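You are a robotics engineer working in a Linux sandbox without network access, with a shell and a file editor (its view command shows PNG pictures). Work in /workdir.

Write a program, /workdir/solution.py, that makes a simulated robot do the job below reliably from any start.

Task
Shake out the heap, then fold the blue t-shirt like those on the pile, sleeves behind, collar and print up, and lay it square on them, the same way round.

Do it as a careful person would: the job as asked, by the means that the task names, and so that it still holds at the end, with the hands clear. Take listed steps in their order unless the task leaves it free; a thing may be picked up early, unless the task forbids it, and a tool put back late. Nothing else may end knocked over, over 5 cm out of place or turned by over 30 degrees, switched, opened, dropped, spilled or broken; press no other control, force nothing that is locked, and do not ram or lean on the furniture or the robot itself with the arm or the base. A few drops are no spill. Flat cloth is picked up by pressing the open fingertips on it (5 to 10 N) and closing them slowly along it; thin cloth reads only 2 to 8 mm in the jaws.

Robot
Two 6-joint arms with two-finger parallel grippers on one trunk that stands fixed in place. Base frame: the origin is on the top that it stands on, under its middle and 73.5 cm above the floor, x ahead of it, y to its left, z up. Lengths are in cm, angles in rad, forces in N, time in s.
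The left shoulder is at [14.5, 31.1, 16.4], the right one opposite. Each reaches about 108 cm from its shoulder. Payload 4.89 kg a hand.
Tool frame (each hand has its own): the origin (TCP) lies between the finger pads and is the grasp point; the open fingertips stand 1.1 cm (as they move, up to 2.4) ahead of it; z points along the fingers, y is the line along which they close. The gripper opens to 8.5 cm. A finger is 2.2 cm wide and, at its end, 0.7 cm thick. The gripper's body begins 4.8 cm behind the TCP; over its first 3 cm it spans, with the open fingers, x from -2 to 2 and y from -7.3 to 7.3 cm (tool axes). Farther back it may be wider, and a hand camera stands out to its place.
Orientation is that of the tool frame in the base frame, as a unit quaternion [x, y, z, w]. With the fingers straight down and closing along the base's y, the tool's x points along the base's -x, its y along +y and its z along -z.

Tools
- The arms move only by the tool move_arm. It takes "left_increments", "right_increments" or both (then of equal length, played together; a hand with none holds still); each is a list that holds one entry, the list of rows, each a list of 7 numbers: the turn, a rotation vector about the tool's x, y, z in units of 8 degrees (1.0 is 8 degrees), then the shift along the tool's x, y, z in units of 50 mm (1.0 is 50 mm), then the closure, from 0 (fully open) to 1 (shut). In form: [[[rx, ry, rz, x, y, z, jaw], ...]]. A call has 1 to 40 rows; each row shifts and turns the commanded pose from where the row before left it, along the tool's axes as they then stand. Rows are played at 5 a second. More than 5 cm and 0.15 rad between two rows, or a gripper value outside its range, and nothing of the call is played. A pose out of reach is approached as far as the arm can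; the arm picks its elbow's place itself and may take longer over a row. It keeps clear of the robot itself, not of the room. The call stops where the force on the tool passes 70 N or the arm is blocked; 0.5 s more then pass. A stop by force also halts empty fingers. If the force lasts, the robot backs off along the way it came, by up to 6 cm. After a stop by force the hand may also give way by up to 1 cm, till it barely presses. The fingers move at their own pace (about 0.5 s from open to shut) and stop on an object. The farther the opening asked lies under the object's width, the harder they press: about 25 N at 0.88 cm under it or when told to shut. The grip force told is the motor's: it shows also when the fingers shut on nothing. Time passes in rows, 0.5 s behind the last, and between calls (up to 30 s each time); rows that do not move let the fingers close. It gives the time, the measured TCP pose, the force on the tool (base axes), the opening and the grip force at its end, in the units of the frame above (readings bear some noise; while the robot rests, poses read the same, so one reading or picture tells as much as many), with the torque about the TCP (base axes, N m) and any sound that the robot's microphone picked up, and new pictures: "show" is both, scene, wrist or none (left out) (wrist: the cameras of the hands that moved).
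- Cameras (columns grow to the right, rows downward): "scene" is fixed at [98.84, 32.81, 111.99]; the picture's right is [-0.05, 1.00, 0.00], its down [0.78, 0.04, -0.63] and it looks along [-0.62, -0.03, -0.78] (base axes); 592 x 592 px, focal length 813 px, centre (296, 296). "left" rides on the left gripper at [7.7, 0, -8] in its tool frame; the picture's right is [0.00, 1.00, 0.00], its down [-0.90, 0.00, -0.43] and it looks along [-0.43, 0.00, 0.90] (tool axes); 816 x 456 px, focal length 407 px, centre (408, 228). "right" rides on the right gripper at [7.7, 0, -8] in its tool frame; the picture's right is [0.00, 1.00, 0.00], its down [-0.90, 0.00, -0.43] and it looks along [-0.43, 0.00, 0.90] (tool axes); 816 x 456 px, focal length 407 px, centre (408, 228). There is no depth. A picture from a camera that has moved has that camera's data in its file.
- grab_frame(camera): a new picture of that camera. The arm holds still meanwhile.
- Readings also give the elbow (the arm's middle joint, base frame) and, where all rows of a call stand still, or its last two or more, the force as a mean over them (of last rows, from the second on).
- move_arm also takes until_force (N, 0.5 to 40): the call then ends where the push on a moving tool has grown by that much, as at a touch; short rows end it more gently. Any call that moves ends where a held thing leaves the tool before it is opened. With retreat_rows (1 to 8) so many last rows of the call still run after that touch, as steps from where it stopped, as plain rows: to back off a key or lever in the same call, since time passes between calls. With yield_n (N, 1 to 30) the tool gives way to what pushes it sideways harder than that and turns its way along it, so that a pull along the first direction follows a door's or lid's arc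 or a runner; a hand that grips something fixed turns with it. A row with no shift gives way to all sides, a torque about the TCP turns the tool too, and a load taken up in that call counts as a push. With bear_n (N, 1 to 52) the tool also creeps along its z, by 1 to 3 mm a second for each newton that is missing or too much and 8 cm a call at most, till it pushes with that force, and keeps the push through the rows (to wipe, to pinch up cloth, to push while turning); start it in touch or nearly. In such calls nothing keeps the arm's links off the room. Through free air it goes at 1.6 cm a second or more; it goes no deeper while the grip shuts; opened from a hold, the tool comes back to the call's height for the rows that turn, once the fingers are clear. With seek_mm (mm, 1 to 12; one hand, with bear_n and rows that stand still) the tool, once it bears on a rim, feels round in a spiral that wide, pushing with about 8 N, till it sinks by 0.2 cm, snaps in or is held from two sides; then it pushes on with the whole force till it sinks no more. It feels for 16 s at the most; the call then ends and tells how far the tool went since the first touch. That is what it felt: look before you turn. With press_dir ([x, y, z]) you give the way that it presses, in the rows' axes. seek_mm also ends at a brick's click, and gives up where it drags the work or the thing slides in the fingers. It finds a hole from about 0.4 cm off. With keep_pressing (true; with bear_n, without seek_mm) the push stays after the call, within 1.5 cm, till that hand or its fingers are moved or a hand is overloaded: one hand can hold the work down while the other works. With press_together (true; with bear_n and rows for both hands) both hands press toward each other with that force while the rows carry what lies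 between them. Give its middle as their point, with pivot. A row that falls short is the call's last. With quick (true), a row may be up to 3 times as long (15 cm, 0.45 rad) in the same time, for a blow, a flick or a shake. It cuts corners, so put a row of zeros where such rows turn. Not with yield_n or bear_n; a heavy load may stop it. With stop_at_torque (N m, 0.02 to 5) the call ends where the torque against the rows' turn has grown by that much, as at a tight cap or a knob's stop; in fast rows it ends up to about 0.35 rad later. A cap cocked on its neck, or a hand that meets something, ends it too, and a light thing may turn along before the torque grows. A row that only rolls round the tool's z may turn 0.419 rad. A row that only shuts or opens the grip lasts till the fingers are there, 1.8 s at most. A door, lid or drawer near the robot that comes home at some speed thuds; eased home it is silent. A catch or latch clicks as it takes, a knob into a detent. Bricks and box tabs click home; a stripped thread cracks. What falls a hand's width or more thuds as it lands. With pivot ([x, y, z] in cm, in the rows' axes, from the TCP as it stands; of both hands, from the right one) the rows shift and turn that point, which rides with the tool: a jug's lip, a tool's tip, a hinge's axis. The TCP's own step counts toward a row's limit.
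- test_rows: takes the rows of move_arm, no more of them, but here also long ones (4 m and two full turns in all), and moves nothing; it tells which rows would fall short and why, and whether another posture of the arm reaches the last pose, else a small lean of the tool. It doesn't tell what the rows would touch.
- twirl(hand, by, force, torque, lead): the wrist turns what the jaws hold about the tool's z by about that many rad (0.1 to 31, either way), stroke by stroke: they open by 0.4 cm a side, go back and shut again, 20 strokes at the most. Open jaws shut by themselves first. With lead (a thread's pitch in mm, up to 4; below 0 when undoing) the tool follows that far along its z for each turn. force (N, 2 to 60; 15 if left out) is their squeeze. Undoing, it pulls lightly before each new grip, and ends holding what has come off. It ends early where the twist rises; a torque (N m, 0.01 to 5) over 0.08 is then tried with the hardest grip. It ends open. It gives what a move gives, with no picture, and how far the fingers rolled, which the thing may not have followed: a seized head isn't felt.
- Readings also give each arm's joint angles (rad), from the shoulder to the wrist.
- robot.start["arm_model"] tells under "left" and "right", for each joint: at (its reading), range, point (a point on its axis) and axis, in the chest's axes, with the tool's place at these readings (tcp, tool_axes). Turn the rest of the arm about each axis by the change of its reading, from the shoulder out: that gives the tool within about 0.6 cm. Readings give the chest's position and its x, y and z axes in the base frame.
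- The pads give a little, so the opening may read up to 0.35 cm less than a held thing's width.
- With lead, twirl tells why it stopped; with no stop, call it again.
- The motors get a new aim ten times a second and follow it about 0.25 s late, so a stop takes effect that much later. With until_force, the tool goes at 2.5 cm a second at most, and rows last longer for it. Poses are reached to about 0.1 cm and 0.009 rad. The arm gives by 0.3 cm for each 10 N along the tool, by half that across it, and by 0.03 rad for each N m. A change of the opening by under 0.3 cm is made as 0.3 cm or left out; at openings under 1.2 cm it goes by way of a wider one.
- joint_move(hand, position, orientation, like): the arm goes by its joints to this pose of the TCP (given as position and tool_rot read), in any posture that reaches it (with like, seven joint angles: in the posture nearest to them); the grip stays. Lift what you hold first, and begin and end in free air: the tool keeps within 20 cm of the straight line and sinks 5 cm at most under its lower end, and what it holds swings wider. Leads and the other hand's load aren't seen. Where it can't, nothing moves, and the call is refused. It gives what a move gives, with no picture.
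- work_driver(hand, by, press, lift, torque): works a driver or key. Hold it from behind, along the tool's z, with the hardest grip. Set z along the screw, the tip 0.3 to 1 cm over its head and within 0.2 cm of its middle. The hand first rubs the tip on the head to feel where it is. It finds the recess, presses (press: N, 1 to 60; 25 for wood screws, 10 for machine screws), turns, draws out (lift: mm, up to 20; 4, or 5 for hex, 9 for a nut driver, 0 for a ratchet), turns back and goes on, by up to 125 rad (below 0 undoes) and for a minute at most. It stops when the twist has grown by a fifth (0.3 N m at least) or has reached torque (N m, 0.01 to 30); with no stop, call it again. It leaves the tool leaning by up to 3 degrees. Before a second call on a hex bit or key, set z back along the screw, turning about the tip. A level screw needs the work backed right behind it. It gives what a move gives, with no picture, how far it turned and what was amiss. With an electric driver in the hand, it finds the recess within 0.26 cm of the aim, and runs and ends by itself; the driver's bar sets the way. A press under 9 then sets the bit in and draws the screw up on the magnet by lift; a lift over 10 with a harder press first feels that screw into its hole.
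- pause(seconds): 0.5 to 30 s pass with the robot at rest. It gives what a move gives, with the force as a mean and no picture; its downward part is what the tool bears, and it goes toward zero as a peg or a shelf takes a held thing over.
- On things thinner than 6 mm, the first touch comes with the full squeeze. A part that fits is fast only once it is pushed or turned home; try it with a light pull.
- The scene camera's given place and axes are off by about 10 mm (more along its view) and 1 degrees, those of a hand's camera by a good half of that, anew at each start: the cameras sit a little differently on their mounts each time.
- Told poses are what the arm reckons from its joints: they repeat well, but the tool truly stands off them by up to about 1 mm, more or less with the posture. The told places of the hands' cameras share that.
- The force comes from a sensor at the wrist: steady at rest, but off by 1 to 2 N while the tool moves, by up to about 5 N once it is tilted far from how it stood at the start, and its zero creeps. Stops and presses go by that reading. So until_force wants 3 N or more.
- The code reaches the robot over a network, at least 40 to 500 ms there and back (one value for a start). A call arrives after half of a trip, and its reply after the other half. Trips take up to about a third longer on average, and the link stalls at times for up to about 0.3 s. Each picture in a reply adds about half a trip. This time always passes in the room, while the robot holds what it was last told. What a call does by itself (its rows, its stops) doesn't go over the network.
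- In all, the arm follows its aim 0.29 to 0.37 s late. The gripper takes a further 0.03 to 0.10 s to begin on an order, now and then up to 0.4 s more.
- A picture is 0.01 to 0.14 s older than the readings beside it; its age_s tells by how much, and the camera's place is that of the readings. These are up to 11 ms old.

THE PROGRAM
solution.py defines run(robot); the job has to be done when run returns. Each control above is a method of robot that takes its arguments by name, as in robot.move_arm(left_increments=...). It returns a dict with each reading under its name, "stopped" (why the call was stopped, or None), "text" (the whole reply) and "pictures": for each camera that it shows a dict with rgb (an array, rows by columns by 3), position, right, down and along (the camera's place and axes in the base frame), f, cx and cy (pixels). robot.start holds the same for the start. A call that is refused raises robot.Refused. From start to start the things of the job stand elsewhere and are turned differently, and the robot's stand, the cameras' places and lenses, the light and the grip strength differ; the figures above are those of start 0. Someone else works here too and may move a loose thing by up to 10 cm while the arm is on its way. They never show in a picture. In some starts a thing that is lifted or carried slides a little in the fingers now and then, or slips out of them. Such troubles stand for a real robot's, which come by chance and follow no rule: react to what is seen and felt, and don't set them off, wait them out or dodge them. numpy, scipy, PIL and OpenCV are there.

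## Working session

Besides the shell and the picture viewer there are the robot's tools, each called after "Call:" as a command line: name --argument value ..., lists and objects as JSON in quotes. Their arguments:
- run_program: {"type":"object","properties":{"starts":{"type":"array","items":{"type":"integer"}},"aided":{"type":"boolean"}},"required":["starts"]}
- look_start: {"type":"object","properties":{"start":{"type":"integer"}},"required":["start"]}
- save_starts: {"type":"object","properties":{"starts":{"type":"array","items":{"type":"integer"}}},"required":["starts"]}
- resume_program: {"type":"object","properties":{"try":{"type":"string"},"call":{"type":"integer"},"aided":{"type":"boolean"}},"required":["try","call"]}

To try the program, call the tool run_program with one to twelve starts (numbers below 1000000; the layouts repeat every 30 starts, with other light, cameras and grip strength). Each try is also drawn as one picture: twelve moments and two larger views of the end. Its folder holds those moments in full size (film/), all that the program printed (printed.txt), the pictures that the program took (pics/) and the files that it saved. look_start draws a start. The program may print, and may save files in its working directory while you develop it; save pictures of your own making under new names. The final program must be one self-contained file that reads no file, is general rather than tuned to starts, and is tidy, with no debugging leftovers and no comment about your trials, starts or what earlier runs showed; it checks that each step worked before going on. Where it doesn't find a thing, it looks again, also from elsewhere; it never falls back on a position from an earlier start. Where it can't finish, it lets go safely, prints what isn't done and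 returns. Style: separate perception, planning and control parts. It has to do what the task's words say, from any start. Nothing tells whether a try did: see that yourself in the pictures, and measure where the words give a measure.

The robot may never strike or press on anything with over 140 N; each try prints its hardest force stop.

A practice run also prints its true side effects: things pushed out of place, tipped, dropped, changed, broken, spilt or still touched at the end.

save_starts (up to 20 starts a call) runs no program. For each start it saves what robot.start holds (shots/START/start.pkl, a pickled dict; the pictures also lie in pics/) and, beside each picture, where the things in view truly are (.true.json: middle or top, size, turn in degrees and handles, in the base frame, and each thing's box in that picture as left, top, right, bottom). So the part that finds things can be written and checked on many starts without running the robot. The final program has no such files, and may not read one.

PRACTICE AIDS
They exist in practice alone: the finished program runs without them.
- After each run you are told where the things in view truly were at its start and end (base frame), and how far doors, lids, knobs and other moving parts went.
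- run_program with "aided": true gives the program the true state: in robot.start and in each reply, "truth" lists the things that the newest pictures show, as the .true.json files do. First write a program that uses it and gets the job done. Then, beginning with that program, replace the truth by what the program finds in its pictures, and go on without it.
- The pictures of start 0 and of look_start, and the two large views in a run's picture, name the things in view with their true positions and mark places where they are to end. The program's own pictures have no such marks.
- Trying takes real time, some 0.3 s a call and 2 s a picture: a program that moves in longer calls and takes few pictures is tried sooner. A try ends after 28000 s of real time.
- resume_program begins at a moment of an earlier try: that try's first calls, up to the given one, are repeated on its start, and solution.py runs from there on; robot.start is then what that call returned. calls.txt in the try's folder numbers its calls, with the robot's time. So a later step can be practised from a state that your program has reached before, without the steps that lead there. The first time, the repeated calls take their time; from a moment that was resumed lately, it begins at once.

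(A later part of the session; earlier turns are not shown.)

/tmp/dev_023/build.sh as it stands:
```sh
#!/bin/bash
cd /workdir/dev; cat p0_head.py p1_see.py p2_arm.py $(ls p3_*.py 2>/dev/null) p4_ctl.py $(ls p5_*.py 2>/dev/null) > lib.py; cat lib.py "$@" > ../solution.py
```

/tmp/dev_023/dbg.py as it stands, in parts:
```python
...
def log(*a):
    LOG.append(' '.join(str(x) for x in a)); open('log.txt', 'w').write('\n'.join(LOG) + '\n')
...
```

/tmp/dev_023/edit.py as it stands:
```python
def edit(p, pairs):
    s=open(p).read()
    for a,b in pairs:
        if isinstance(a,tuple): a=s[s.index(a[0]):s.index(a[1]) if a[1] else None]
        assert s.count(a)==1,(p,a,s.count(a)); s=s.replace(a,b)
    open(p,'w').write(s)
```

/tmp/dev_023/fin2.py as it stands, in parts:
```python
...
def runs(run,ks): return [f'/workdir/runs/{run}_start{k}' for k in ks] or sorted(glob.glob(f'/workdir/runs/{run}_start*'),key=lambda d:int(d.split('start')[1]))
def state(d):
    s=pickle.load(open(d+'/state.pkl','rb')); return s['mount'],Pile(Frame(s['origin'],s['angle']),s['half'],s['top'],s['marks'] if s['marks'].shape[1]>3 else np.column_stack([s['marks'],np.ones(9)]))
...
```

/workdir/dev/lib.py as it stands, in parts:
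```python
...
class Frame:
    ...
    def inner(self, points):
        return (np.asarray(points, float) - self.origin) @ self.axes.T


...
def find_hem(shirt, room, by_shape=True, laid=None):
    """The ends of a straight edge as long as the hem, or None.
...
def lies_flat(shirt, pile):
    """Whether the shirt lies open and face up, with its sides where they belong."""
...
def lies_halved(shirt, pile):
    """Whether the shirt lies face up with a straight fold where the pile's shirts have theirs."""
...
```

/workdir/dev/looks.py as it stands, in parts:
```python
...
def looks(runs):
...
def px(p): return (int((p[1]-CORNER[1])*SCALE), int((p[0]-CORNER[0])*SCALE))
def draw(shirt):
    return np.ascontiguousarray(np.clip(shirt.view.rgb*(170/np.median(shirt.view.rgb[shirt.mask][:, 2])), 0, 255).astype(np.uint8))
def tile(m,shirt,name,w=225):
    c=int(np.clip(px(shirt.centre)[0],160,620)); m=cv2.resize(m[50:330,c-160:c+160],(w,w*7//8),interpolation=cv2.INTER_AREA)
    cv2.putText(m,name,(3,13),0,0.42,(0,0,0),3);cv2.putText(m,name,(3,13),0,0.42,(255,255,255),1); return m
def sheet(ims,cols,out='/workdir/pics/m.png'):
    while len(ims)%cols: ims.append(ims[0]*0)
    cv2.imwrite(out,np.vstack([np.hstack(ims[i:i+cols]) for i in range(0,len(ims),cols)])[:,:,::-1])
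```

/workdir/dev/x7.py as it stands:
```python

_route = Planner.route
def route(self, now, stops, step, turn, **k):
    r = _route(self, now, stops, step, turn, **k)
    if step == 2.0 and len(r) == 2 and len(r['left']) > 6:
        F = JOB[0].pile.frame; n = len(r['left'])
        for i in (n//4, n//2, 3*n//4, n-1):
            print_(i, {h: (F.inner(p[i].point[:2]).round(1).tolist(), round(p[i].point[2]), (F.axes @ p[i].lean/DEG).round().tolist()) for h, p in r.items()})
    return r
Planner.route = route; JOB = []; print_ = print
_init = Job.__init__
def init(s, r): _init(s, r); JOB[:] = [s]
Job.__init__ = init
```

```bash
cd /workdir && for f in $(grep -l 'passed its limit' runs/*/log.txt); do echo $f; grep -B4 -A2 'passed its limit' $f | cut -c1-220; done 2>/dev/null | tail -60; grep -n 'passed' runs/025_start68/calls.txt | cut -c1-900
```

```text
runs/021_start46/log.txt
#15 test every row is in reach
HOLD {'right': ([32.6, 29.0], 36, [0.0, 0.0]), 'left': ([15.6, 16.6], 36, [16.0, 12.0])}
#16 move_arm 14 ['quick'] t=24.3 wall=33 | [15.0, 16.2, 6.1] F[0.9, 0.0, 0.4] w3.04 g0.0 | [32.5, 29.0, 6.3] F[0.0, -0.1, 0.4] w2.99 g0.0
#17 move_arm 2 [] t=25.6 wall=39 | [15.0, 16.1, 2.6] F[0.2, 0.1, 0.5] w3.04 g0.3 | [32.6, 29.0, 2.8] F[0.5, -0.6, 0.4] w2.99 g0.0
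#18 move_arm 10 ['bear_n'] t=28.4 wall=73 | [15.0, 16.0, 2.6] F[0.0, -0.1, 1.2] w0.32 g33.6 | [32.6, 29.1, 2.7] F[0.2, 0.0, 1.4] w0.27 g36.9 STOP stopped in row 6 (left hand): the force on the tool passed its limit at 70
#19 move_arm 4 [] t=30.0 wall=95 | [15.0, 16.1, 3.2] F[0.7, -0.1, -0.4] w0.32 g33.3 | [32.6, 29.1, 3.2] F[-0.1, 0.1, -0.4] w0.27 g36.7
#20 move_arm 28 [] t=36.7 wall=187 | [36.4, 22.5, 40.2] F[-0.7, 0.3, -0.7] w0.27 g32.1 | [36.0, 1.4, 40.2] F[0.3, 0.3, -0.3] w0.27 g36.0
runs/023_start54/log.txt
#17 test every row is in reach
HOLD {'right': ([32.6, 29.2], 36, [0.0, 0.0]), 'left': ([15.6, 17.0], 36, [16.0, 12.0])}
#18 move_arm 14 ['quick'] t=29.2 wall=45 | [14.9, 16.6, 6.2] F[0.8, 0.1, 0.6] w3.04 g0.0 | [32.6, 29.1, 6.3] F[0.1, 0.6, 0.0] w3.01 g0.0
#19 move_arm 2 [] t=30.7 wall=51 | [15.0, 16.6, 2.6] F[0.9, 0.9, 1.2] w3.04 g0.0 | [32.6, 29.2, 2.8] F[0.0, 0.4, 0.6] w3.01 g0.2
#20 move_arm 10 ['bear_n'] t=32.2 wall=66 | [15.0, 16.5, 2.7] F[-5.0, 1.0, 15.5] w1.73 g0.4 | [32.6, 29.3, 2.7] F[-0.7, 1.3, 2.4] w1.73 g0.2 STOP stopped in row 3 (left hand): the force on the tool passed its limit at 70
#21 move_arm 4 [] t=34.0 wall=97 | [15.0, 16.5, 3.3] F[1.0, 0.1, 0.5] w0.52 g8.0 | [32.6, 29.3, 3.2] F[0.0, 0.5, -0.4] w0.29 g43.6
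#22 move_arm 29 [] t=41.1 wall=255 | [36.4, 27.3, 40.2] F[-0.6, 0.4, -0.5] w0.29 g43.4 | [36.0, 6.4, 40.3] F[-0.1, 0.4, -0.7] w0.29 g42.8
runs/025_start68/log.txt
#17 test every row is in reach
HOLD {'right': ([33.0, 29.2], 35, [0.0, 0.0]), 'left': ([15.4, 16.8], 35, [16.0, 12.0])}
#18 move_arm 14 ['quick'] t=22.0 wall=41 | [14.8, 16.5, 6.2] F[1.6, 1.6, 1.2] w3.03 g0.1 | [32.9, 29.3, 6.4] F[-0.4, -0.1, 0.0] w3.0 g0.0
#19 move_arm 2 [] t=23.1 wall=45 | [14.8, 16.3, 2.6] F[1.4, 1.4, 1.3] w3.03 g0.0 | [33.0, 29.2, 2.8] F[-0.5, 0.0, 0.5] w3.0 g0.0
#20 move_arm 10 ['bear_n'] t=25.6 wall=78 | [14.8, 16.3, 2.7] F[1.3, 0.8, 2.0] w0.39 g20.7 | [33.0, 29.3, 2.7] F[-0.5, -0.2, 2.1] w0.27 g14.9 STOP stopped in row 5 (left hand): the force on the tool passed its limit at 7
#21 move_arm 4 [] t=27.0 wall=105 | [14.8, 16.3, 3.2] F[1.3, 1.8, 0.6] w0.39 g20.9 | [33.0, 29.3, 3.2] F[0.1, -0.4, 0.0] w0.27 g15.2
#22 move_arm 28 [] t=33.6 wall=201 | [36.4, 22.5, 40.3] F[-0.1, -0.7, -1.4] w0.24 g30.4 | [35.9, 0.9, 40.4] F[0.0, 0.3, -0.6] w0.27 g14.1
```

```bash
cd /workdir && for d in runs/025_start*; do grep -m1 HOLD $d/log.txt | cut -c1-200; grep -m1 bear_n $d/log.txt | cut -c1-170; done
```

```text
HOLD {'right': ([17.2, 15.4], 48, [0.0, 0.0]), 'left': ([31.8, 31.8], 48, [0.0, 0.0])}
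#20 move_arm 10 ['bear_n'] t=33.7 wall=117 | [31.9, 31.7, 2.7] F[0.2, -0.6, 8.5] w0.31 g41.8 | [17.2, 15.5, 2.6] F[0.2, -0.2, 6.8] w0.36 g28.1
HOLD {'right': ([17.6, 15.4], 48, [0.0, 0.0]), 'left': ([32.2, 31.4], 48, [0.0, 0.0])}
#20 move_arm 10 ['bear_n'] t=33.5 wall=186 | [32.3, 31.3, 2.7] F[1.0, -0.2, 6.3] w0.81 g2.3 | [17.6, 15.5, 2.6] F[-0.7, 1.2, 7.1] w0.37 g20.7
HOLD {'right': ([32.8, 29.0], 36, [0.0, 0.0]), 'left': ([15.6, 16.4], 36, [16.0, 12.0])}
#20 move_arm 10 ['bear_n'] t=37.2 wall=178 | [15.0, 15.9, 2.6] F[-0.3, 0.2, 7.3] w0.31 g11.8 | [32.8, 29.1, 2.6] F[-1.2, 0.2, 7.3] w0.25 g31.0
HOLD {'right': ([17.2, 15.6], 47, [0.0, 0.0]), 'left': ([32.2, 31.6], 47, [0.0, 0.0])}
#20 move_arm 10 ['bear_n'] t=28.1 wall=110 | [32.3, 31.6, 2.7] F[1.2, -0.8, 6.2] w0.4 g30.0 | [17.3, 15.7, 2.6] F[-0.6, 0.4, 5.7] w0.36 g27.3
HOLD {'right': ([17.6, 15.4], 49, [0.0, 0.0]), 'left': ([31.6, 31.6], 49, [0.0, 0.0])}
#20 move_arm 10 ['bear_n'] t=39.1 wall=205 | [31.6, 31.6, 2.8] F[0.3, 1.1, 6.7] w0.81 g3.3 | [17.6, 15.5, 2.7] F[-1.0, 0.7, 7.2] w0.31 g27.6
HOLD {'right': ([17.4, 15.4], 47, [0.0, 0.0]), 'left': ([32.2, 31.4], 47, [0.0, 0.0])}
#20 move_arm 10 ['bear_n'] t=33.9 wall=174 | [32.3, 31.4, 2.7] F[0.9, -1.0, 7.0] w0.46 g21.7 | [17.4, 15.4, 2.6] F[-0.2, 0.4, 7.1] w0.3 g36.0
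HOLD {'right': ([17.6, 15.4], 48, [0.0, 0.0]), 'left': ([32.0, 31.4], 48, [0.0, 0.0])}
#20 move_arm 10 ['bear_n'] t=32.8 wall=135 | [32.1, 31.4, 2.7] F[-0.3, -1.5, 6.7] w0.38 g37.0 | [17.6, 15.5, 2.6] F[-1.3, 0.4, 6.9] w0.32 g33.9
HOLD {'right': ([33.0, 29.0], 36, [0.0, 0.0]), 'left': ([15.6, 16.4], 36, [16.0, 12.0])}
#20 move_arm 10 ['bear_n'] t=38.8 wall=160 | [15.0, 15.9, 2.6] F[-0.2, 2.9, 6.9] w0.28 g21.2 | [33.0, 29.1, 2.6] F[-0.1, 1.7, 7.2] w0.24 g16.5
HOLD {'right': ([33.0, 29.2], 35, [0.0, 0.0]), 'left': ([15.4, 16.8], 35, [16.0, 12.0])}
#20 move_arm 10 ['bear_n'] t=25.6 wall=78 | [14.8, 16.3, 2.7] F[1.3, 0.8, 2.0] w0.39 g20.7 | [33.0, 29.3, 2.7] F[-0.5, -0.2, 2.1] w0.27 g14.9 STOP stopped in row 5 (left 
HOLD {'right': ([32.6, 29.0], 36, [0.0, 0.0]), 'left': ([15.8, 16.6], 36, [16.0, 12.0])}
#20 move_arm 10 ['bear_n'] t=27.6 wall=100 | [15.2, 16.1, 2.6] F[-0.8, 0.9, 8.3] w0.4 g16.3 | [32.7, 29.1, 2.6] F[-1.9, 0.8, 7.5] w0.32 g22.6
HOLD {'left': ([37.0, 11.6], 48, [0.0, 0.0]), 'right': ([22.4, -4.8], 48, [0.0, 0.0])}
#20 move_arm 10 ['bear_n'] t=30.7 wall=118 | [37.1, 11.6, 2.8] F[0.6, -1.3, 7.5] w0.39 g30.6 | [22.4, -4.7, 2.6] F[0.2, -0.7, 6.8] w0.27 g38.5
HOLD {'left': ([35.4, 12.6], 49, [0.0, 0.0]), 'right': ([21.2, -3.8], 49, [0.0, 0.0])}
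#20 move_arm 10 ['bear_n'] t=26.5 wall=113 | [35.4, 12.6, 2.6] F[0.5, -0.1, 7.5] w0.32 g33.5 | [21.2, -3.8, 2.7] F[-0.8, -1.0, 6.1] w0.32 g31.6
```

```bash
cd /workdir && python3 - <<'EOF'
import sys; sys.path.insert(0,'dev')
from edit import edit
edit('dev/dbg.py',[("""top {x['top_z']}\"""","""top {x['top_z']} corners {x['corners']}\"""")])
EOF
bash dev/build.sh dbg.py; python3 dev/dry.py 13
```

```text
13 133 10 shirt shaken out | shirt laid flat | shirt halved | shirt stacked
```

Call:
run_program --starts '[69,70,71,72,73,75,76,77,78,79,110,117]' --aided true

```text
start 69: the program ran to its end; ended at 231 s after 107 calls; force stops 0; side effects: none; picture: runs/026_start69/film.png
truly, at the start (base frame, cm): blue t-shirt middle [25.3, 23.1, 3.0], its own corners (two of the hem, then the upper outer ends) [[24.5, 30.2, 0.2], [25.1, 24.7, 0.1], [15.1, 19.5, 0.1], [32.8, 29.1, 0.1]], the middle of its top edge [22.6, 14.5, 0.4], 20% lying open; folded blue t-shirt middle [30.2, -15.3, 3.7], turned 110.0 degrees; folded blue t-shirt middle [29.3, -16.2, 1.6], turned 107.0 degrees; small grey board middle [29.8, -15.9, 0.3], turned 109.0 degrees
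truly, at the end (base frame, cm): blue t-shirt middle [31.1, -15.7, 5.8], its own corners (two of the hem, then the upper outer ends) [[23.2, -19.3, 4.9], [19.6, -15.8, 4.9], [29.5, -20.4, 5.7], [29.5, -14.0, 4.8]], the middle of its top edge [20.6, -19.4, 5.2], 29% lying open; folded blue t-shirt middle [30.2, -15.3, 3.7], turned 110.0 degrees; folded blue t-shirt middle [29.3, -16.2, 1.6], turned 107.0 degrees; small grey board middle [29.8, -15.9, 0.3], turned 109.0 degrees
shirt shaken out
shirt turned
shirt laid flat
shirt halved
shirt stacked

start 70: the program ran to its end; ended at 240 s after 122 calls; force stops 0; side effects: none; picture: runs/026_start70/film.png
truly, at the start (base frame, cm): blue t-shirt middle [22.7, 24.9, 3.0], its own corners (two of the hem, then the upper outer ends) [[23.5, 17.8, 0.2], [22.9, 23.3, 0.1], [32.9, 28.5, 0.1], [15.2, 18.9, 0.1]], the middle of its top edge [25.4, 33.5, 0.4], 20% lying open; folded blue t-shirt middle [31.9, -12.0, 3.7], turned 89.0 degrees; folded blue t-shirt middle [30.9, -12.2, 1.6], turned 86.0 degrees; small grey board middle [31.4, -12.4, 0.3], turned 87.0 degrees
truly, at the end (base frame, cm): blue t-shirt middle [32.9, -12.3, 5.8], its own corners (two of the hem, then the upper outer ends) [[24.4, -11.9, 4.9], [22.1, -8.6, 5.0], [31.1, -12.9, 6.3], [32.4, -10.5, 4.9]], the middle of its top edge [22.1, -12.1, 5.2], 29% lying open; folded blue t-shirt middle [31.9, -12.0, 3.7], turned 89.0 degrees; folded blue t-shirt middle [30.9, -12.2, 1.6], turned 86.0 degrees; small grey board middle [31.4, -12.5, 0.3], turned 87.0 degrees
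shirt shaken out
shirt turned
shirt laid flat
shirt halved
shirt stacked

start 71: the program ran to its end; ended at 700 s after 303 calls; force stops 0; side effects: none; picture: runs/026_start71/film.png
truly, at the start (base frame, cm): blue t-shirt middle [22.7, 24.9, 3.0], its own corners (two of the hem, then the upper outer ends) [[23.5, 17.8, 0.2], [22.9, 23.3, 0.1], [32.9, 28.5, 0.1], [15.2, 18.9, 0.1]], the middle of its top edge [25.4, 33.5, 0.4], 20% lying open; folded blue t-shirt middle [31.8, -21.8, 3.7], turned 95.0 degrees; folded blue t-shirt middle [30.6, -22.5, 1.6], turned 92.0 degrees; small grey board middle [31.3, -22.3, 0.3], turned 94.0 degrees
truly, at the end (base frame, cm): blue t-shirt middle [32.4, -21.9, 5.8], its own corners (two of the hem, then the upper outer ends) [[25.0, -21.8, 4.9], [21.8, -19.2, 5.0], [29.3, -25.9, 5.7], [29.8, -19.0, 4.9]], the middle of its top edge [21.3, -21.6, 5.2], 29% lying open; folded blue t-shirt middle [31.8, -21.8, 3.7], turned 95.0 degrees; folded blue t-shirt middle [30.6, -22.5, 1.6], turned 92.0 degrees; small grey board middle [31.3, -22.3, 0.3], turned 94.0 degrees
shirt shaken out
shirt turned
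shirt laid flat
shirt halved
shirt stacked
it bulges: folding it again
shirt trailed out
shirt shaken out
shirt shaken out
shirt laid flat
shirt shaken out
shirt laid flat
shirt shaken out
shirt laid flat
shirt halved
shirt stacked

start 72: the program ran to its end; ended at 232 s after 113 calls; force stops 0; side effects: none; picture: runs/026_start72/film.png
truly, at the start (base frame, cm): blue t-shirt middle [25.3, 23.1, 3.0], its own corners (two of the hem, then the upper outer ends) [[24.5, 30.2, 0.2], [25.1, 24.7, 0.1], [15.1, 19.5, 0.1], [32.8, 29.1, 0.1]], the middle of its top edge [22.6, 14.5, 0.4], 20% lying open; folded blue t-shirt middle [34.4, -11.3, 3.7], turned 81.0 degrees; folded blue t-shirt middle [33.4, -11.0, 1.6], turned 79.0 degrees; small grey board middle [33.8, -11.7, 0.3], turned 80.0 degrees
truly, at the end (base frame, cm): blue t-shirt middle [34.7, -11.4, 5.8], its own corners (two of the hem, then the upper outer ends) [[25.7, -12.4, 4.9], [27.2, -6.0, 5.9], [32.1, -14.0, 5.7], [33.1, -8.8, 4.8]], the middle of its top edge [23.9, -8.7, 4.9], 29% lying open; folded blue t-shirt middle [34.4, -11.3, 3.7], turned 81.0 degrees; folded blue t-shirt middle [33.4, -11.0, 1.6], turned 79.0 degrees; small grey board middle [33.8, -11.7, 0.3], turned 80.0 degrees
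shirt shaken out
shirt turned
shirt laid flat
shirt halved
shirt stacked

start 73: the program ran to its end; ended at 240 s after 115 calls; force stops 0; side effects: none; picture: runs/026_start73/film.png
truly, at the start (base frame, cm): blue t-shirt middle [22.7, 24.9, 3.0], its own corners (two of the hem, then the upper outer ends) [[23.5, 17.8, 0.2], [22.9, 23.3, 0.1], [32.9, 28.5, 0.1], [15.2, 18.9, 0.1]], the middle of its top edge [25.4, 33.5, 0.4], 20% lying open; folded blue t-shirt middle [33.4, -18.6, 3.7], turned 96.0 degrees; folded blue t-shirt middle [32.2, -19.5, 1.6], turned 94.0 degrees; small grey board middle [32.9, -19.2, 0.3], turned 95.0 degrees
truly, at the end (base frame, cm): blue t-shirt middle [34.2, -18.7, 5.9], its own corners (two of the hem, then the upper outer ends) [[26.3, -20.2, 4.9], [25.1, -18.0, 4.9], [30.7, -20.3, 5.7], [32.2, -15.9, 4.8]], the middle of its top edge [22.6, -20.5, 5.1], 29% lying open; folded blue t-shirt middle [33.3, -18.6, 3.7], turned 96.0 degrees; folded blue t-shirt middle [32.2, -19.5, 1.6], turned 94.0 degrees; small grey board middle [32.9, -19.2, 0.3], turned 95.0 degrees
shirt shaken out
shirt turned
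shirt laid flat
shirt halved
shirt stacked

start 75: the program ran to its end; ended at 234 s after 121 calls; force stops 0; side effects: none; picture: runs/026_start75/film.png
truly, at the start (base frame, cm): blue t-shirt middle [22.7, 24.9, 3.0], its own corners (two of the hem, then the upper outer ends) [[23.5, 17.8, 0.2], [22.9, 23.3, 0.1], [32.9, 28.5, 0.1], [15.2, 18.9, 0.1]], the middle of its top edge [25.4, 33.5, 0.4], 20% lying open; folded blue t-shirt middle [28.9, -13.1, 3.7], turned 109.0 degrees; folded blue t-shirt middle [28.0, -14.1, 1.6], turned 107.0 degrees; small grey board middle [28.5, -13.7, 0.3], turned 108.0 degrees
truly, at the end (base frame, cm): blue t-shirt middle [29.8, -13.1, 5.9], its own corners (two of the hem, then the upper outer ends) [[21.3, -15.9, 5.5], [19.0, -13.7, 4.9], [28.1, -17.4, 5.7], [27.1, -11.3, 4.9]], the middle of its top edge [19.7, -17.0, 5.2], 28% lying open; folded blue t-shirt middle [28.9, -13.1, 3.7], turned 109.0 degrees; folded blue t-shirt middle [28.0, -14.1, 1.6], turned 107.0 degrees; small grey board middle [28.5, -13.7, 0.3], turned 108.0 degrees
shirt shaken out
shirt turned
shirt laid flat
shirt halved
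shirt stacked

start 76: the program ran to its end; ended at 245 s after 115 calls; force stops 0; side effects: none; picture: runs/026_start76/film.png
truly, at the start (base frame, cm): blue t-shirt middle [22.7, 24.9, 3.0], its own corners (two of the hem, then the upper outer ends) [[23.5, 17.8, 0.2], [22.9, 23.3, 0.1], [32.9, 28.5, 0.1], [15.2, 18.9, 0.1]], the middle of its top edge [25.4, 33.5, 0.4], 20% lying open; folded blue t-shirt middle [32.6, -24.1, 3.7], turned 112.0 degrees; folded blue t-shirt middle [31.8, -24.9, 1.6], turned 109.0 degrees; small grey board middle [32.3, -24.7, 0.3], turned 111.0 degrees
truly, at the end (base frame, cm): blue t-shirt middle [34.1, -23.9, 5.7], its own corners (two of the hem, then the upper outer ends) [[27.5, -26.3, 4.9], [22.2, -24.6, 4.9], [32.7, -29.0, 5.8], [33.4, -22.6, 4.9]], the middle of its top edge [23.4, -28.1, 4.9], 30% lying open; folded blue t-shirt middle [32.4, -23.9, 3.7], turned 112.0 degrees; folded blue t-shirt middle [31.6, -24.7, 1.6], turned 109.0 degrees; small grey board middle [32.3, -24.7, 0.3], turned 111.0 degrees
shirt shaken out
shirt turned
shirt laid flat
shirt halved
shirt stacked

start 77: the program ran to its end; ended at 243 s after 113 calls; force stops 0; side effects: none; picture: runs/026_start77/film.png
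truly, at the start (base frame, cm): blue t-shirt middle [22.7, 24.9, 3.0], its own corners (two of the hem, then the upper outer ends) [[23.5, 17.8, 0.2], [22.9, 23.3, 0.1], [32.9, 28.5, 0.1], [15.2, 18.9, 0.1]], the middle of its top edge [25.4, 33.5, 0.4], 20% lying open; folded blue t-shirt middle [35.1, -23.5, 3.7], turned 80.0 degrees
truly, at the end (base frame, cm): blue t-shirt middle [36.1, -23.9, 5.9], its own corners (two of the hem, then the upper outer ends) [[28.9, -23.3, 4.9], [26.7, -18.6, 4.9], [32.7, -27.6, 5.6], [34.1, -21.7, 4.8]], the middle of its top edge [25.2, -20.8, 4.9], 29% lying open; folded blue t-shirt middle [35.1, -23.5, 3.7], turned 80.0 degrees; folded blue t-shirt middle [34.1, -23.3, 1.6], turned 77.0 degrees; small grey board middle [34.5, -23.9, 0.3], turned 79.0 degrees
shirt shaken out
shirt turned
shirt laid flat
shirt halved
shirt stacked

start 78: the program ran to its end; ended at 249 s after 121 calls; force stops 0; side effects: none; picture: runs/026_start78/film.png
truly, at the start (base frame, cm): blue t-shirt middle [25.3, 23.1, 3.0], its own corners (two of the hem, then the upper outer ends) [[24.5, 30.2, 0.2], [25.1, 24.7, 0.1], [15.1, 19.5, 0.1], [32.8, 29.1, 0.1]], the middle of its top edge [22.6, 14.5, 0.4], 20% lying open; folded blue t-shirt middle [31.1, -9.9, 3.7], turned 110.0 degrees; folded blue t-shirt middle [30.3, -10.8, 1.6], turned 107.0 degrees; small grey board middle [30.8, -10.5, 0.3], turned 109.0 degrees
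truly, at the end (base frame, cm): blue t-shirt middle [31.9, -10.2, 5.9], its own corners (two of the hem, then the upper outer ends) [[25.2, -12.7, 4.9], [20.7, -10.5, 4.9], [29.7, -15.1, 6.0], [29.0, -7.1, 4.9]], the middle of its top edge [20.9, -14.0, 4.9], 29% lying open; folded blue t-shirt middle [31.1, -9.9, 3.7], turned 110.0 degrees; folded blue t-shirt middle [30.3, -10.8, 1.6], turned 107.0 degrees; small grey board middle [30.8, -10.5, 0.3], turned 109.0 degrees
shirt shaken out
shirt turned
shirt laid flat
shirt halved
shirt stacked

start 79: the program ran to its end; ended at 513 s after 243 calls; force stops 0; side effects: none; picture: runs/026_start79/film.png
truly, at the start (base frame, cm): blue t-shirt middle [22.7, 24.9, 3.0], its own corners (two of the hem, then the upper outer ends) [[23.5, 17.8, 0.2], [22.9, 23.3, 0.1], [32.9, 28.5, 0.1], [15.2, 18.9, 0.1]], the middle of its top edge [25.4, 33.5, 0.4], 20% lying open
truly, at the end (base frame, cm): blue t-shirt middle [31.3, -24.2, 5.8], its own corners (two of the hem, then the upper outer ends) [[22.7, -28.6, 4.9], [21.2, -22.1, 5.7], [31.1, -28.2, 6.1], [29.1, -21.7, 4.9]], the middle of its top edge [21.8, -28.0, 6.0], 30% lying open; folded blue t-shirt middle [30.9, -24.2, 3.7], turned 112.0 degrees; folded blue t-shirt middle [30.1, -25.0, 1.6], turned 109.0 degrees; small grey board middle [30.8, -24.9, 0.3], turned 111.0 degrees
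shirt shaken out
shirt turned
shirt laid flat
shirt halved
shirt stacked
it bulges: folding it again
shirt trailed out
shirt shaken out
shirt laid flat
shirt shaken out
shirt laid flat
shirt halved
shirt stacked

start 110: the program ran to its end; ended at 272 s after 118 calls; force stops 0; side effects: none; picture: runs/026_start110/film.png
truly, at the start (base frame, cm): blue t-shirt middle [30.3, 3.1, 3.0], its own corners (two of the hem, then the upper outer ends) [[29.5, 10.2, 0.2], [30.1, 4.7, 0.1], [20.1, -0.5, 0.1], [37.8, 9.1, 0.1]], the middle of its top edge [27.6, -5.5, 0.4], 20% lying open
truly, at the end (base frame, cm): blue t-shirt middle [36.0, -47.1, 5.8], its own corners (two of the hem, then the upper outer ends) [[28.3, -46.3, 4.9], [26.1, -39.2, 4.9], [31.0, -48.0, 5.6], [37.0, -45.1, 5.3]], the middle of its top edge [25.1, -45.3, 5.3], 30% lying open; folded blue t-shirt middle [34.5, -46.8, 3.7], turned 76.0 degrees; folded blue t-shirt middle [33.6, -46.8, 1.6], turned 73.0 degrees; small grey board middle [33.9, -47.1, 0.3], turned 74.0 degrees
shirt shaken out
shirt turned
shirt laid flat
shirt shaken out
shirt laid flat
shirt halved
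shirt stacked

start 117: the program ran to its end; ended at 218 s after 107 calls; force stops 0; side effects: none; picture: runs/026_start117/film.png
truly, at the start (base frame, cm): blue t-shirt middle [27.7, 4.9, 3.0], its own corners (two of the hem, then the upper outer ends) [[28.5, -2.2, 0.2], [27.9, 3.3, 0.1], [37.9, 8.5, 0.1], [20.2, -1.1, 0.1]], the middle of its top edge [30.4, 13.5, 0.4], 20% lying open
truly, at the end (base frame, cm): blue t-shirt middle [36.9, -40.7, 6.0], its own corners (two of the hem, then the upper outer ends) [[29.9, -42.7, 4.9], [26.9, -40.6, 5.2], [34.7, -45.3, 6.2], [36.9, -37.5, 4.9]], the middle of its top edge [28.4, -47.3, 5.3], 29% lying open; folded blue t-shirt middle [35.0, -41.3, 3.7], turned 120.0 degrees; folded blue t-shirt middle [34.4, -41.8, 1.6], turned 117.0 degrees; small grey board middle [34.8, -41.9, 0.3], turned 119.0 degrees
shirt shaken out
shirt laid flat
shirt halved
shirt stacked
```

```bash
cd /workdir && cat > /tmp/t20.py <<'EOF'
import sys,re; sys.path.insert(0,'/workdir/dev')
from looks import *
from fin2 import runs
for d in runs(sys.argv[1],[]):
    mount,pile=state(d); F=pile.frame; last=None
    for l in open(d+'/log.txt'):
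        if l.strip().startswith('own '): last=l
        if l.startswith('INSPECT'):
            m=re.search(r'neck (\[.*?\]) open (\S+) top (\S+) corners (.*)',last); c=F.inner(np.array(eval(m[4]))[:,:2])
            far=c[np.argsort(c[:,1])[:2]]; near=c[np.argsort(c[:,1])[2:]]; far=far[np.argsort(far[:,0])]; near=near[np.argsort(near[:,0])]
            print(d.split('start')[1],'top',m[3],'ptop',round(pile.top,1),'far',far.round(1).tolist(),'near',near.round(1).tolist(),'neck',F.inner(eval(m[1])[:2]).round(1),l.strip())
EOF
python3 /tmp/t20.py 026; python3 dev/last.py 026 && ls -la pics/m.png
```

```text
69 top 8.1 ptop 4.2 far [[-10.0, -8.7], [10.1, -9.9]] near [[-10.0, 9.4], [10.0, 8.8]] neck [-10.8  -0.3] INSPECT 0 [[5.2, -7.0]] None
69 top 7.4 ptop 4.2 far [[-9.9, -8.9], [10.1, -10.0]] near [[-10.0, 9.3], [10.0, 8.9]] neck [-10.7  -0.4] INSPECT 1 [] None
70 top 8.4 ptop 4.3 far [[-10.2, -7.9], [9.6, -9.5]] near [[-10.4, 8.7], [10.2, 9.0]] neck [-10.1  -0.2] INSPECT 0 [[-1.8, -0.6], [8.4, -6.8], [3.2, 4.6]] None
70 top 7.7 ptop 4.3 far [[-9.0, -9.2], [9.7, -10.0]] near [[-9.9, 9.3], [10.1, 8.9]] neck [-10.1  -0.2] INSPECT 1 [[-1.6, -0.2], [6.0, -7.0]] None
71 top 9.4 ptop 4.3 far [[-9.5, -9.7], [10.7, -5.2]] near [[-10.4, 9.3], [10.8, 8.5]] neck [-10.8  -0.1] INSPECT 0 [[1.2, -6.8], [8.4, -1.6], [-4.2, -1.6]] it bulges
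71 top 8.8 ptop 4.3 far [[-9.4, -9.8], [10.7, -5.6]] near [[-10.3, 9.2], [10.8, 8.4]] neck [-10.7  -0.2] INSPECT 1 [[2.0, -6.6]] it bulges
71 top 8.9 ptop 4.3 far [[-10.2, -7.8], [10.9, -6.4]] near [[-10.6, 9.6], [10.6, 8.7]] neck [-10.8   1.2] INSPECT 2 [[5.6, -7.0], [-6.4, -7.0], [8.2, -1.8]] it bulges
71 top 7.9 ptop 4.3 far [[-9.3, -9.0], [10.7, -6.5]] near [[-10.6, 9.6], [10.6, 8.6]] neck [-10.8   1.2] INSPECT 3 [[5.4, -6.6]] None
72 top 9.1 ptop 4.6 far [[-9.7, -9.6], [9.5, -9.1]] near [[-10.5, 9.9], [10.3, 8.9]] neck [-11.    1.3] INSPECT 0 [[7.4, -6.2], [8.0, -1.0]] it bulges
72 top 7.8 ptop 4.6 far [[-9.7, -9.7], [9.4, -9.2]] near [[-10.5, 9.9], [10.3, 8.9]] neck [-11.1   1.2] INSPECT 1 [[5.0, -7.0]] None
73 top 10.0 ptop 4.0 far [[-9.4, -9.7], [10.1, -7.6]] near [[-10.9, 9.1], [10.1, 9.5]] neck [-11.4  -0.4] INSPECT 0 [[8.2, -6.8], [-2.2, 0.8]] it bulges
73 top 8.3 ptop 4.0 far [[-9.4, -9.9], [10.3, -8.0]] near [[-10.9, 9.1], [10.1, 9.5]] neck [-11.3  -0.5] INSPECT 1 [[7.0, -6.6], [-3.2, 0.8]] None
75 top 9.2 ptop 4.3 far [[-8.2, -10.3], [10.7, -6.0]] near [[-10.0, 9.0], [10.0, 9.3]] neck [-10.4  -0.4] INSPECT 0 [[8.2, -4.6], [-0.0, -4.6], [8.4, 0.6]] it bulges
75 top 8.1 ptop 4.3 far [[-8.9, -10.1], [10.5, -6.6]] near [[-10.4, 8.0], [10.0, 8.8]] neck [-10.4  -0.5] INSPECT 1 [[6.0, -5.2]] None
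76 top 8.9 ptop 4.0 far [[-8.5, -9.5], [11.5, -8.6]] near [[-10.1, 9.3], [9.6, 9.6]] neck [-10.5  -0. ] INSPECT 0 [[8.6, -7.0], [5.6, 4.6]] None
76 top 7.7 ptop 4.0 far [[-8.5, -9.5], [11.5, -8.7]] near [[-10.0, 9.3], [10.3, 9.1]] neck [-10.4  -0.1] INSPECT 1 [] None
77 top 8.5 ptop 4.3 far [[-9.9, -8.0], [8.5, -10.6]] near [[-9.9, 9.8], [11.2, 8.7]] neck [-10.4   1.2] INSPECT 0 [[2.2, -7.0], [-7.2, -6.6]] None
77 top 7.9 ptop 4.3 far [[-9.8, -8.2], [8.4, -10.8]] near [[-9.9, 9.8], [11.2, 8.7]] neck [-10.5   1.2] INSPECT 1 [[-6.6, -7.0], [4.8, -7.0]] None
78 top 9.5 ptop 4.1 far [[-9.8, -9.5], [10.9, -7.3]] near [[-10.5, 9.3], [9.6, 8.8]] neck [-11.3  -0. ] INSPECT 0 [[7.9, -6.4], [-1.7, -6.8], [8.5, -1.2]] it bulges
78 top 8.1 ptop 4.1 far [[-9.9, -9.7], [10.8, -7.7]] near [[-10.5, 9.1], [9.6, 8.5]] neck [-11.3  -0.1] INSPECT 1 [[5.9, -7.0]] None
79 top 9.5 ptop 4.1 far [[-10.0, -8.3], [9.2, -7.5]] near [[-9.8, 9.7], [10.6, 8.6]] neck [-10.5   1.5] INSPECT 0 [[6.1, -6.5], [-2.7, -6.9]] it bulges
79 top 8.8 ptop 4.1 far [[-10.9, -6.9], [6.9, -9.4]] near [[-9.8, 9.7], [10.6, 8.5]] neck [-10.5   1.5] INSPECT 1 [[5.1, -6.3], [-4.5, -4.7]] it bulges
79 top 9.4 ptop 4.1 far [[-12.3, -7.6], [9.4, -8.5]] near [[-12.0, 8.9], [10.4, 8.6]] neck [-10.2   0.4] INSPECT 2 [[6.5, -6.9], [-8.7, 5.5]] it bulges
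79 top 8.0 ptop 4.1 far [[-12.4, -7.8], [9.3, -8.6]] near [[-12.2, 8.9], [10.3, 8.7]] neck [-10.2   0.2] INSPECT 3 [[5.7, -6.9]] None
110 top 8.4 ptop 4.2 far [[-7.9, -10.2], [11.9, -9.2]] near [[-10.1, 9.1], [10.4, 9.4]] neck [-9.7 -1.1] INSPECT 0 [] None
117 top 9.5 ptop 4.1 far [[-8.3, -8.9], [12.2, -7.5]] near [[-9.6, 8.3], [10.5, 8.7]] neck [-9.4 -1.6] INSPECT 0 [[8.4, -7.1], [8.8, -1.9], [-4.0, -4.3]] None
117 top 8.1 ptop 4.1 far [[-8.3, -9.5], [12.3, -7.9]] near [[-9.7, 8.2], [10.5, 8.6]] neck [-9.2 -1.9] INSPECT 1 [[5.6, -5.5]] None
69s1 print [-0.4  0.1] 2.6 far [-10.3 -10.8 -10.6] near [9.5 9.4 9.7] bot [11.5 11.  10.9] top [-10.8 -10.9 -11.7] hmax 7.4
70s1 print [-0.3  0.1] 0.1 far [-10.  -10.7 -10.6] near [10.1 10.   9.9] bot [11.6 11.1 11. ] top [-10.9 -10.4 -11.6] hmax 8.0
71s3 print [-1.   0.7] -1.3 far [ -9.9 -10.5 -10.2] near [10.3  9.8  9.8] bot [11.1 11.3 11.2] top [-10.4 -10.9 -12.1] hmax 8.1
72s1 print [-1.2  0.7] -0.3 far [-10.  -10.5 -10.5] near [10.5 10.2 10.2] bot [10.8 10.9 10.7] top [-11.8 -11.4 -12.1] hmax 8.1
73s1 print [-1.3  0. ] 2.3 far [-10.5 -10.3  -9.3] near [9.5 9.7 9.9] bot [11.  11.  10.9] top [-11.2 -11.2 -11.8] hmax 8.2
75s1 print [-0.3 -0.4] 1.8 far [-10.6 -10.4  -9.1] near [9.5 9.7 9.8] bot [11.6 11.1 11.1] top [-10.9 -10.5 -11.6] hmax 8.3
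76s1 print [-0.1  0.6] 4.4 far [-10.4 -10.7 -10.7] near [ 9.6  9.6 10.1] bot [12.3 11.5 11.1] top [-10.2 -10.3 -11.5] hmax 7.0
77s1 print [-0.7  0.9] -2.3 far [-10.  -10.5 -10.7] near [10.1 10.1 10.1] bot [11.6 11.5 11.6] top [-10.  -10.5 -11.8] hmax 7.8
78s1 print [-1.2 -0.1] -0.0 far [-10.2 -10.2  -9.6] near [9.7 9.5 9.2] bot [11.3 10.9 10.6] top [-11.5 -11.3 -11.9] hmax 7.8
79s3 print [-0.3  0.3] -1.3 far [-10.  -10.4  -9.9] near [10.3 10.1 10. ] bot [10.4 10.8 10.5] top [-12.3 -12.1 -12.4] hmax 7.9
110s0 print [-0.   0.4] 4.4 far [-10.8 -11.  -11.2] near [10.1 10.2 10.1] bot [12.6 11.9 11.3] top [-10.1 -10.  -10.7] hmax 7.7
117s1 print [ 0.5 -0.6] 5.5 far [-10.2 -10.2 -10.3] near [9.6 9.7 9.5] bot [12.2 11.6 11. ] top [-10.3  -9.7 -10.3] hmax 8.1
-rw-r--r-- 1 agent agent 3155554 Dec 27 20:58 pics/m.png
```

View /workdir/pics/m.png

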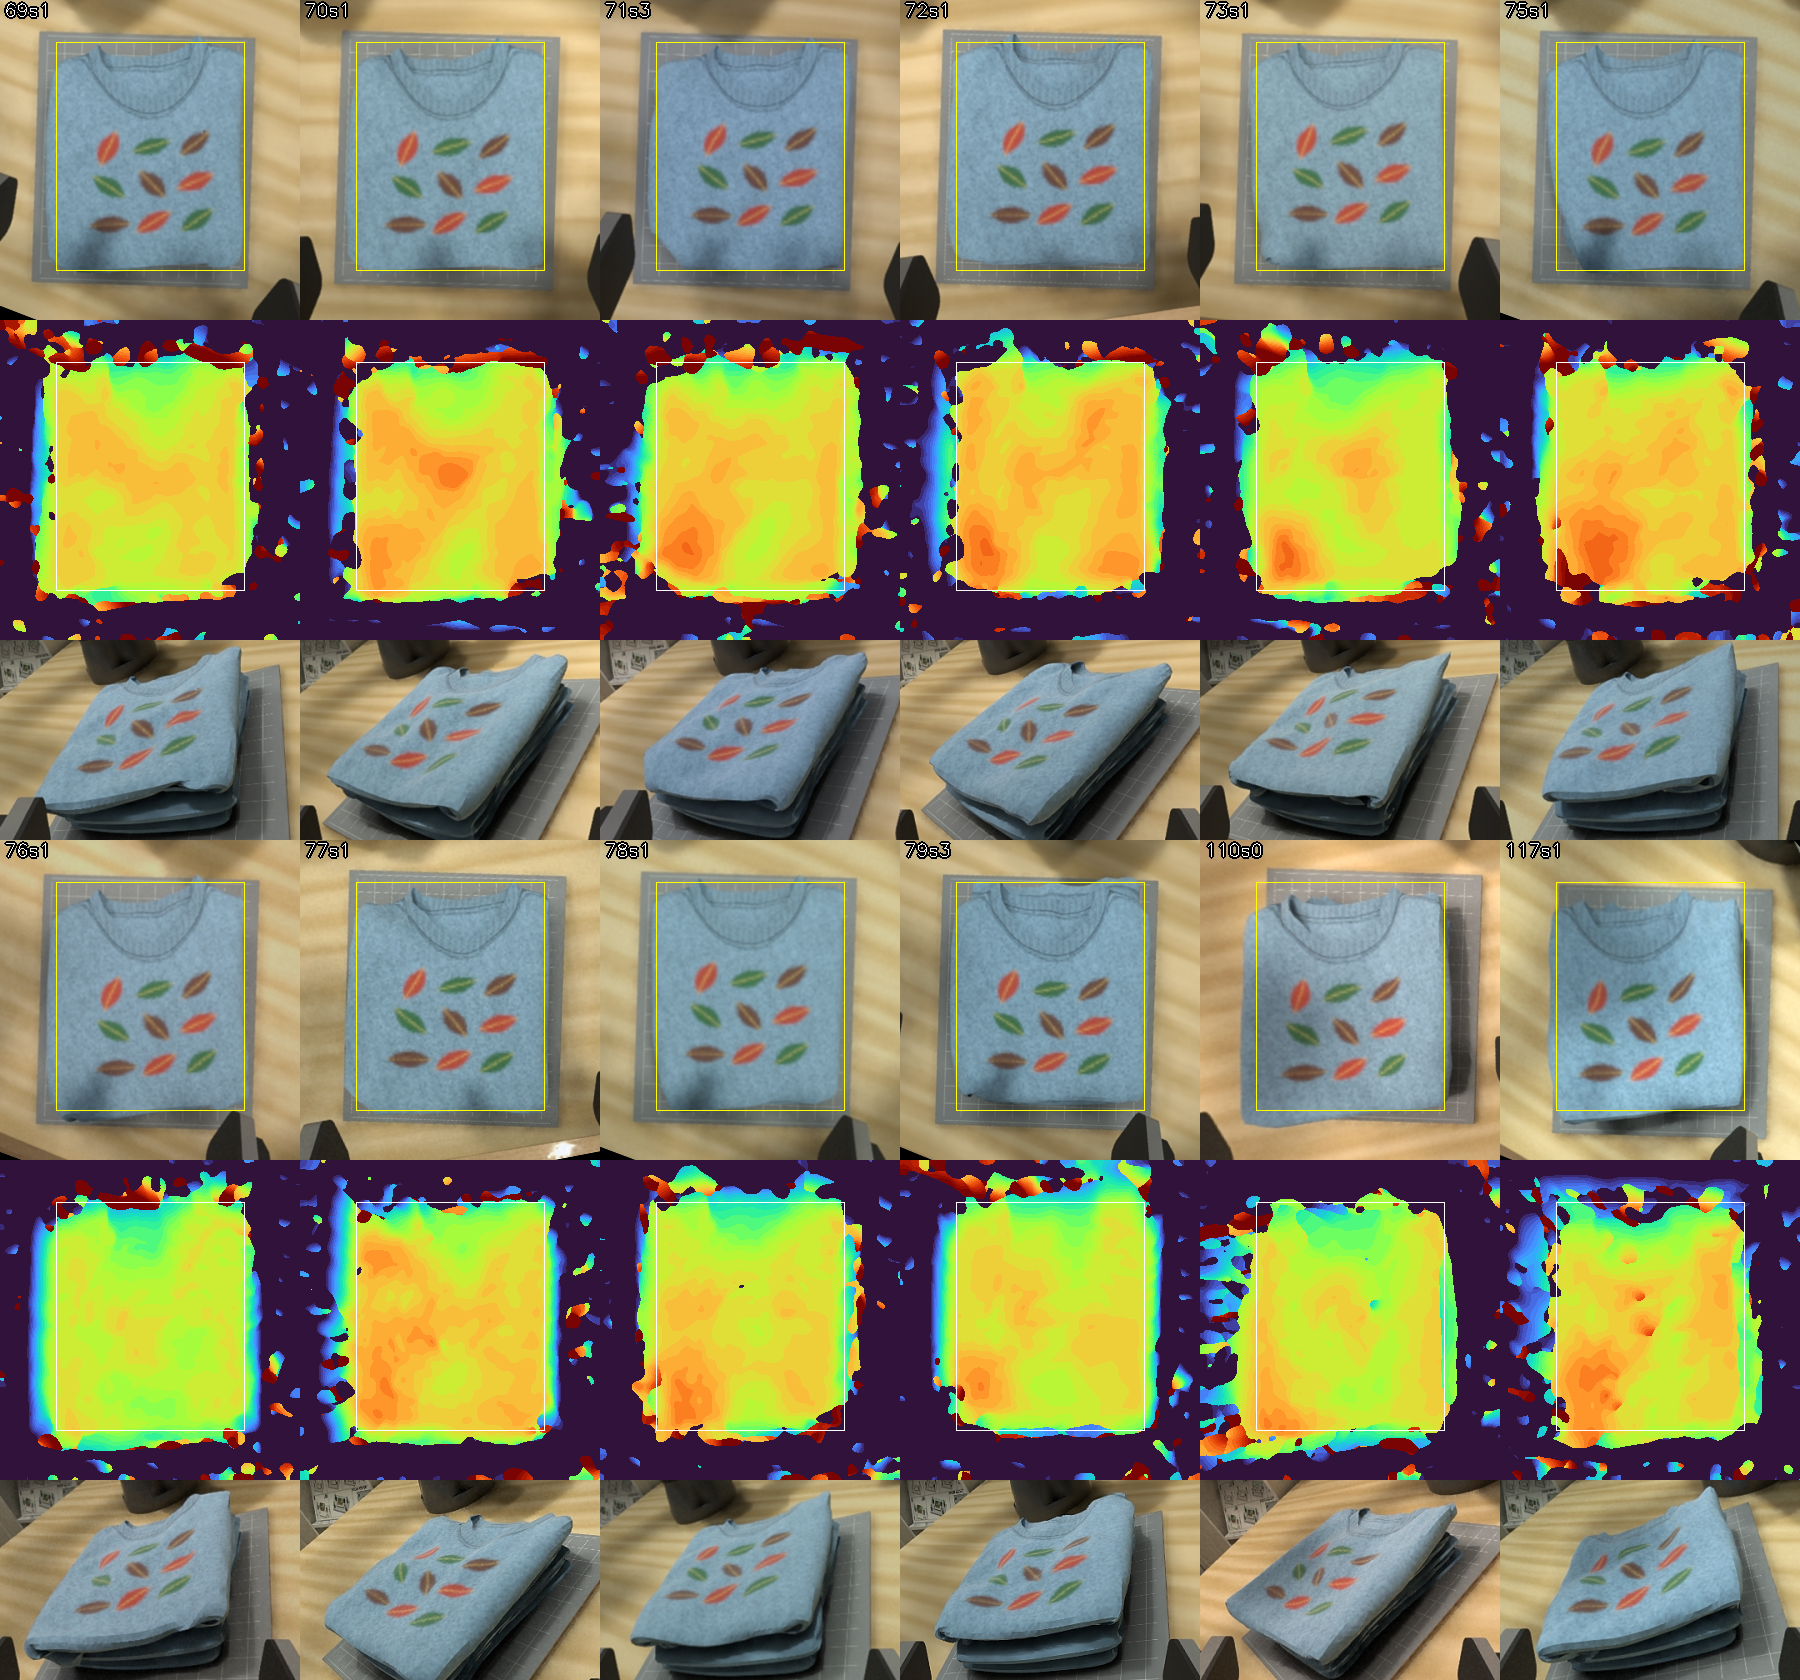

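```bash
cd /workdir && bash dev/build.sh dbg.py x7.py; python3 dev/dry.py 16 9 13 15 17 | awk 'NR%9==8 || NR%9==0'; cat /tmp/t17.py; cat > /tmp/t21.py <<'EOF'
import sys; sys.path.insert(0,'/workdir/dev')
from looks import *
ims=[]
for name,sh,pile,room in looks(sys.argv[1:]):
    m=draw(sh); hem=find_hem(sh,room)
    if hem: cv2.line(m,px(hem[0]),px(hem[1]),(255,0,255),1)
    ims.append(tile(m,sh,name+(' F' if lies_flat(sh,pile) else '')+(' H' if lies_halved(sh,pile) else '')))
sheet(ims,8)
EOF
python3 /tmp/t21.py 025_start66 025_start80 026_start71 026_start79 026_start110 && ls -la pics/m.png
```

```text
13 {'left': ([-9.3, 7.7], 6, [-4.0, -49.0]), 'right': ([9.0, 8.0], 6, [-5.0, -27.0])}
16 132 10 shirt shaken out | shirt laid flat | shirt halved | shirt stacked
13 {'left': ([9.0, 8.0], 6, [-19.0, -33.0]), 'right': ([-9.3, 7.7], 6, [-9.0, -36.0])}
9 158 15 shirt shaken out | shirt turned | shirt laid flat | shirt halved | shirt stacked
12 {'left': ([9.0, 8.0], 6, [-10.0, -39.0]), 'right': ([-9.3, 7.7], 6, [-0.0, -40.0])}
13 133 14 shirt shaken out | shirt laid flat | shirt halved | shirt stacked
13 {'left': ([9.0, 8.0], 6, [-15.0, -24.0]), 'right': ([-9.3, 7.7], 6, [-6.0, -27.0])}
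15 134 13 shirt shaken out | shirt laid flat | shirt halved | shirt stacked
12 {'left': ([-9.3, 7.7], 6, [-0.0, -40.0]), 'right': ([9.0, 8.0], 6, [-0.0, -40.0])}
17 131 11 shirt shaken out | shirt laid flat | shirt halved | shirt stacked
import sys; sys.path.insert(0,'/workdir/dev')
from looks import *
ims=[]
for name,shirt,pile,room in looks(sys.argv[1].split(',')):
    if shirt is None or int(name.split('.')[-1])<int(sys.argv[2]): continue
    m=draw(shirt); h=find_hem(shirt,room)
    if h: cv2.line(m,px(h[0]),px(h[1]),(255,0,255),2)
    ims.append(tile(m,shirt,name+(' F' if shirt.frame else ''),170))
sheet(ims,10); print(len(ims))
-rw-r--r-- 1 agent agent 3207510 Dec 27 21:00 pics/m.png
```

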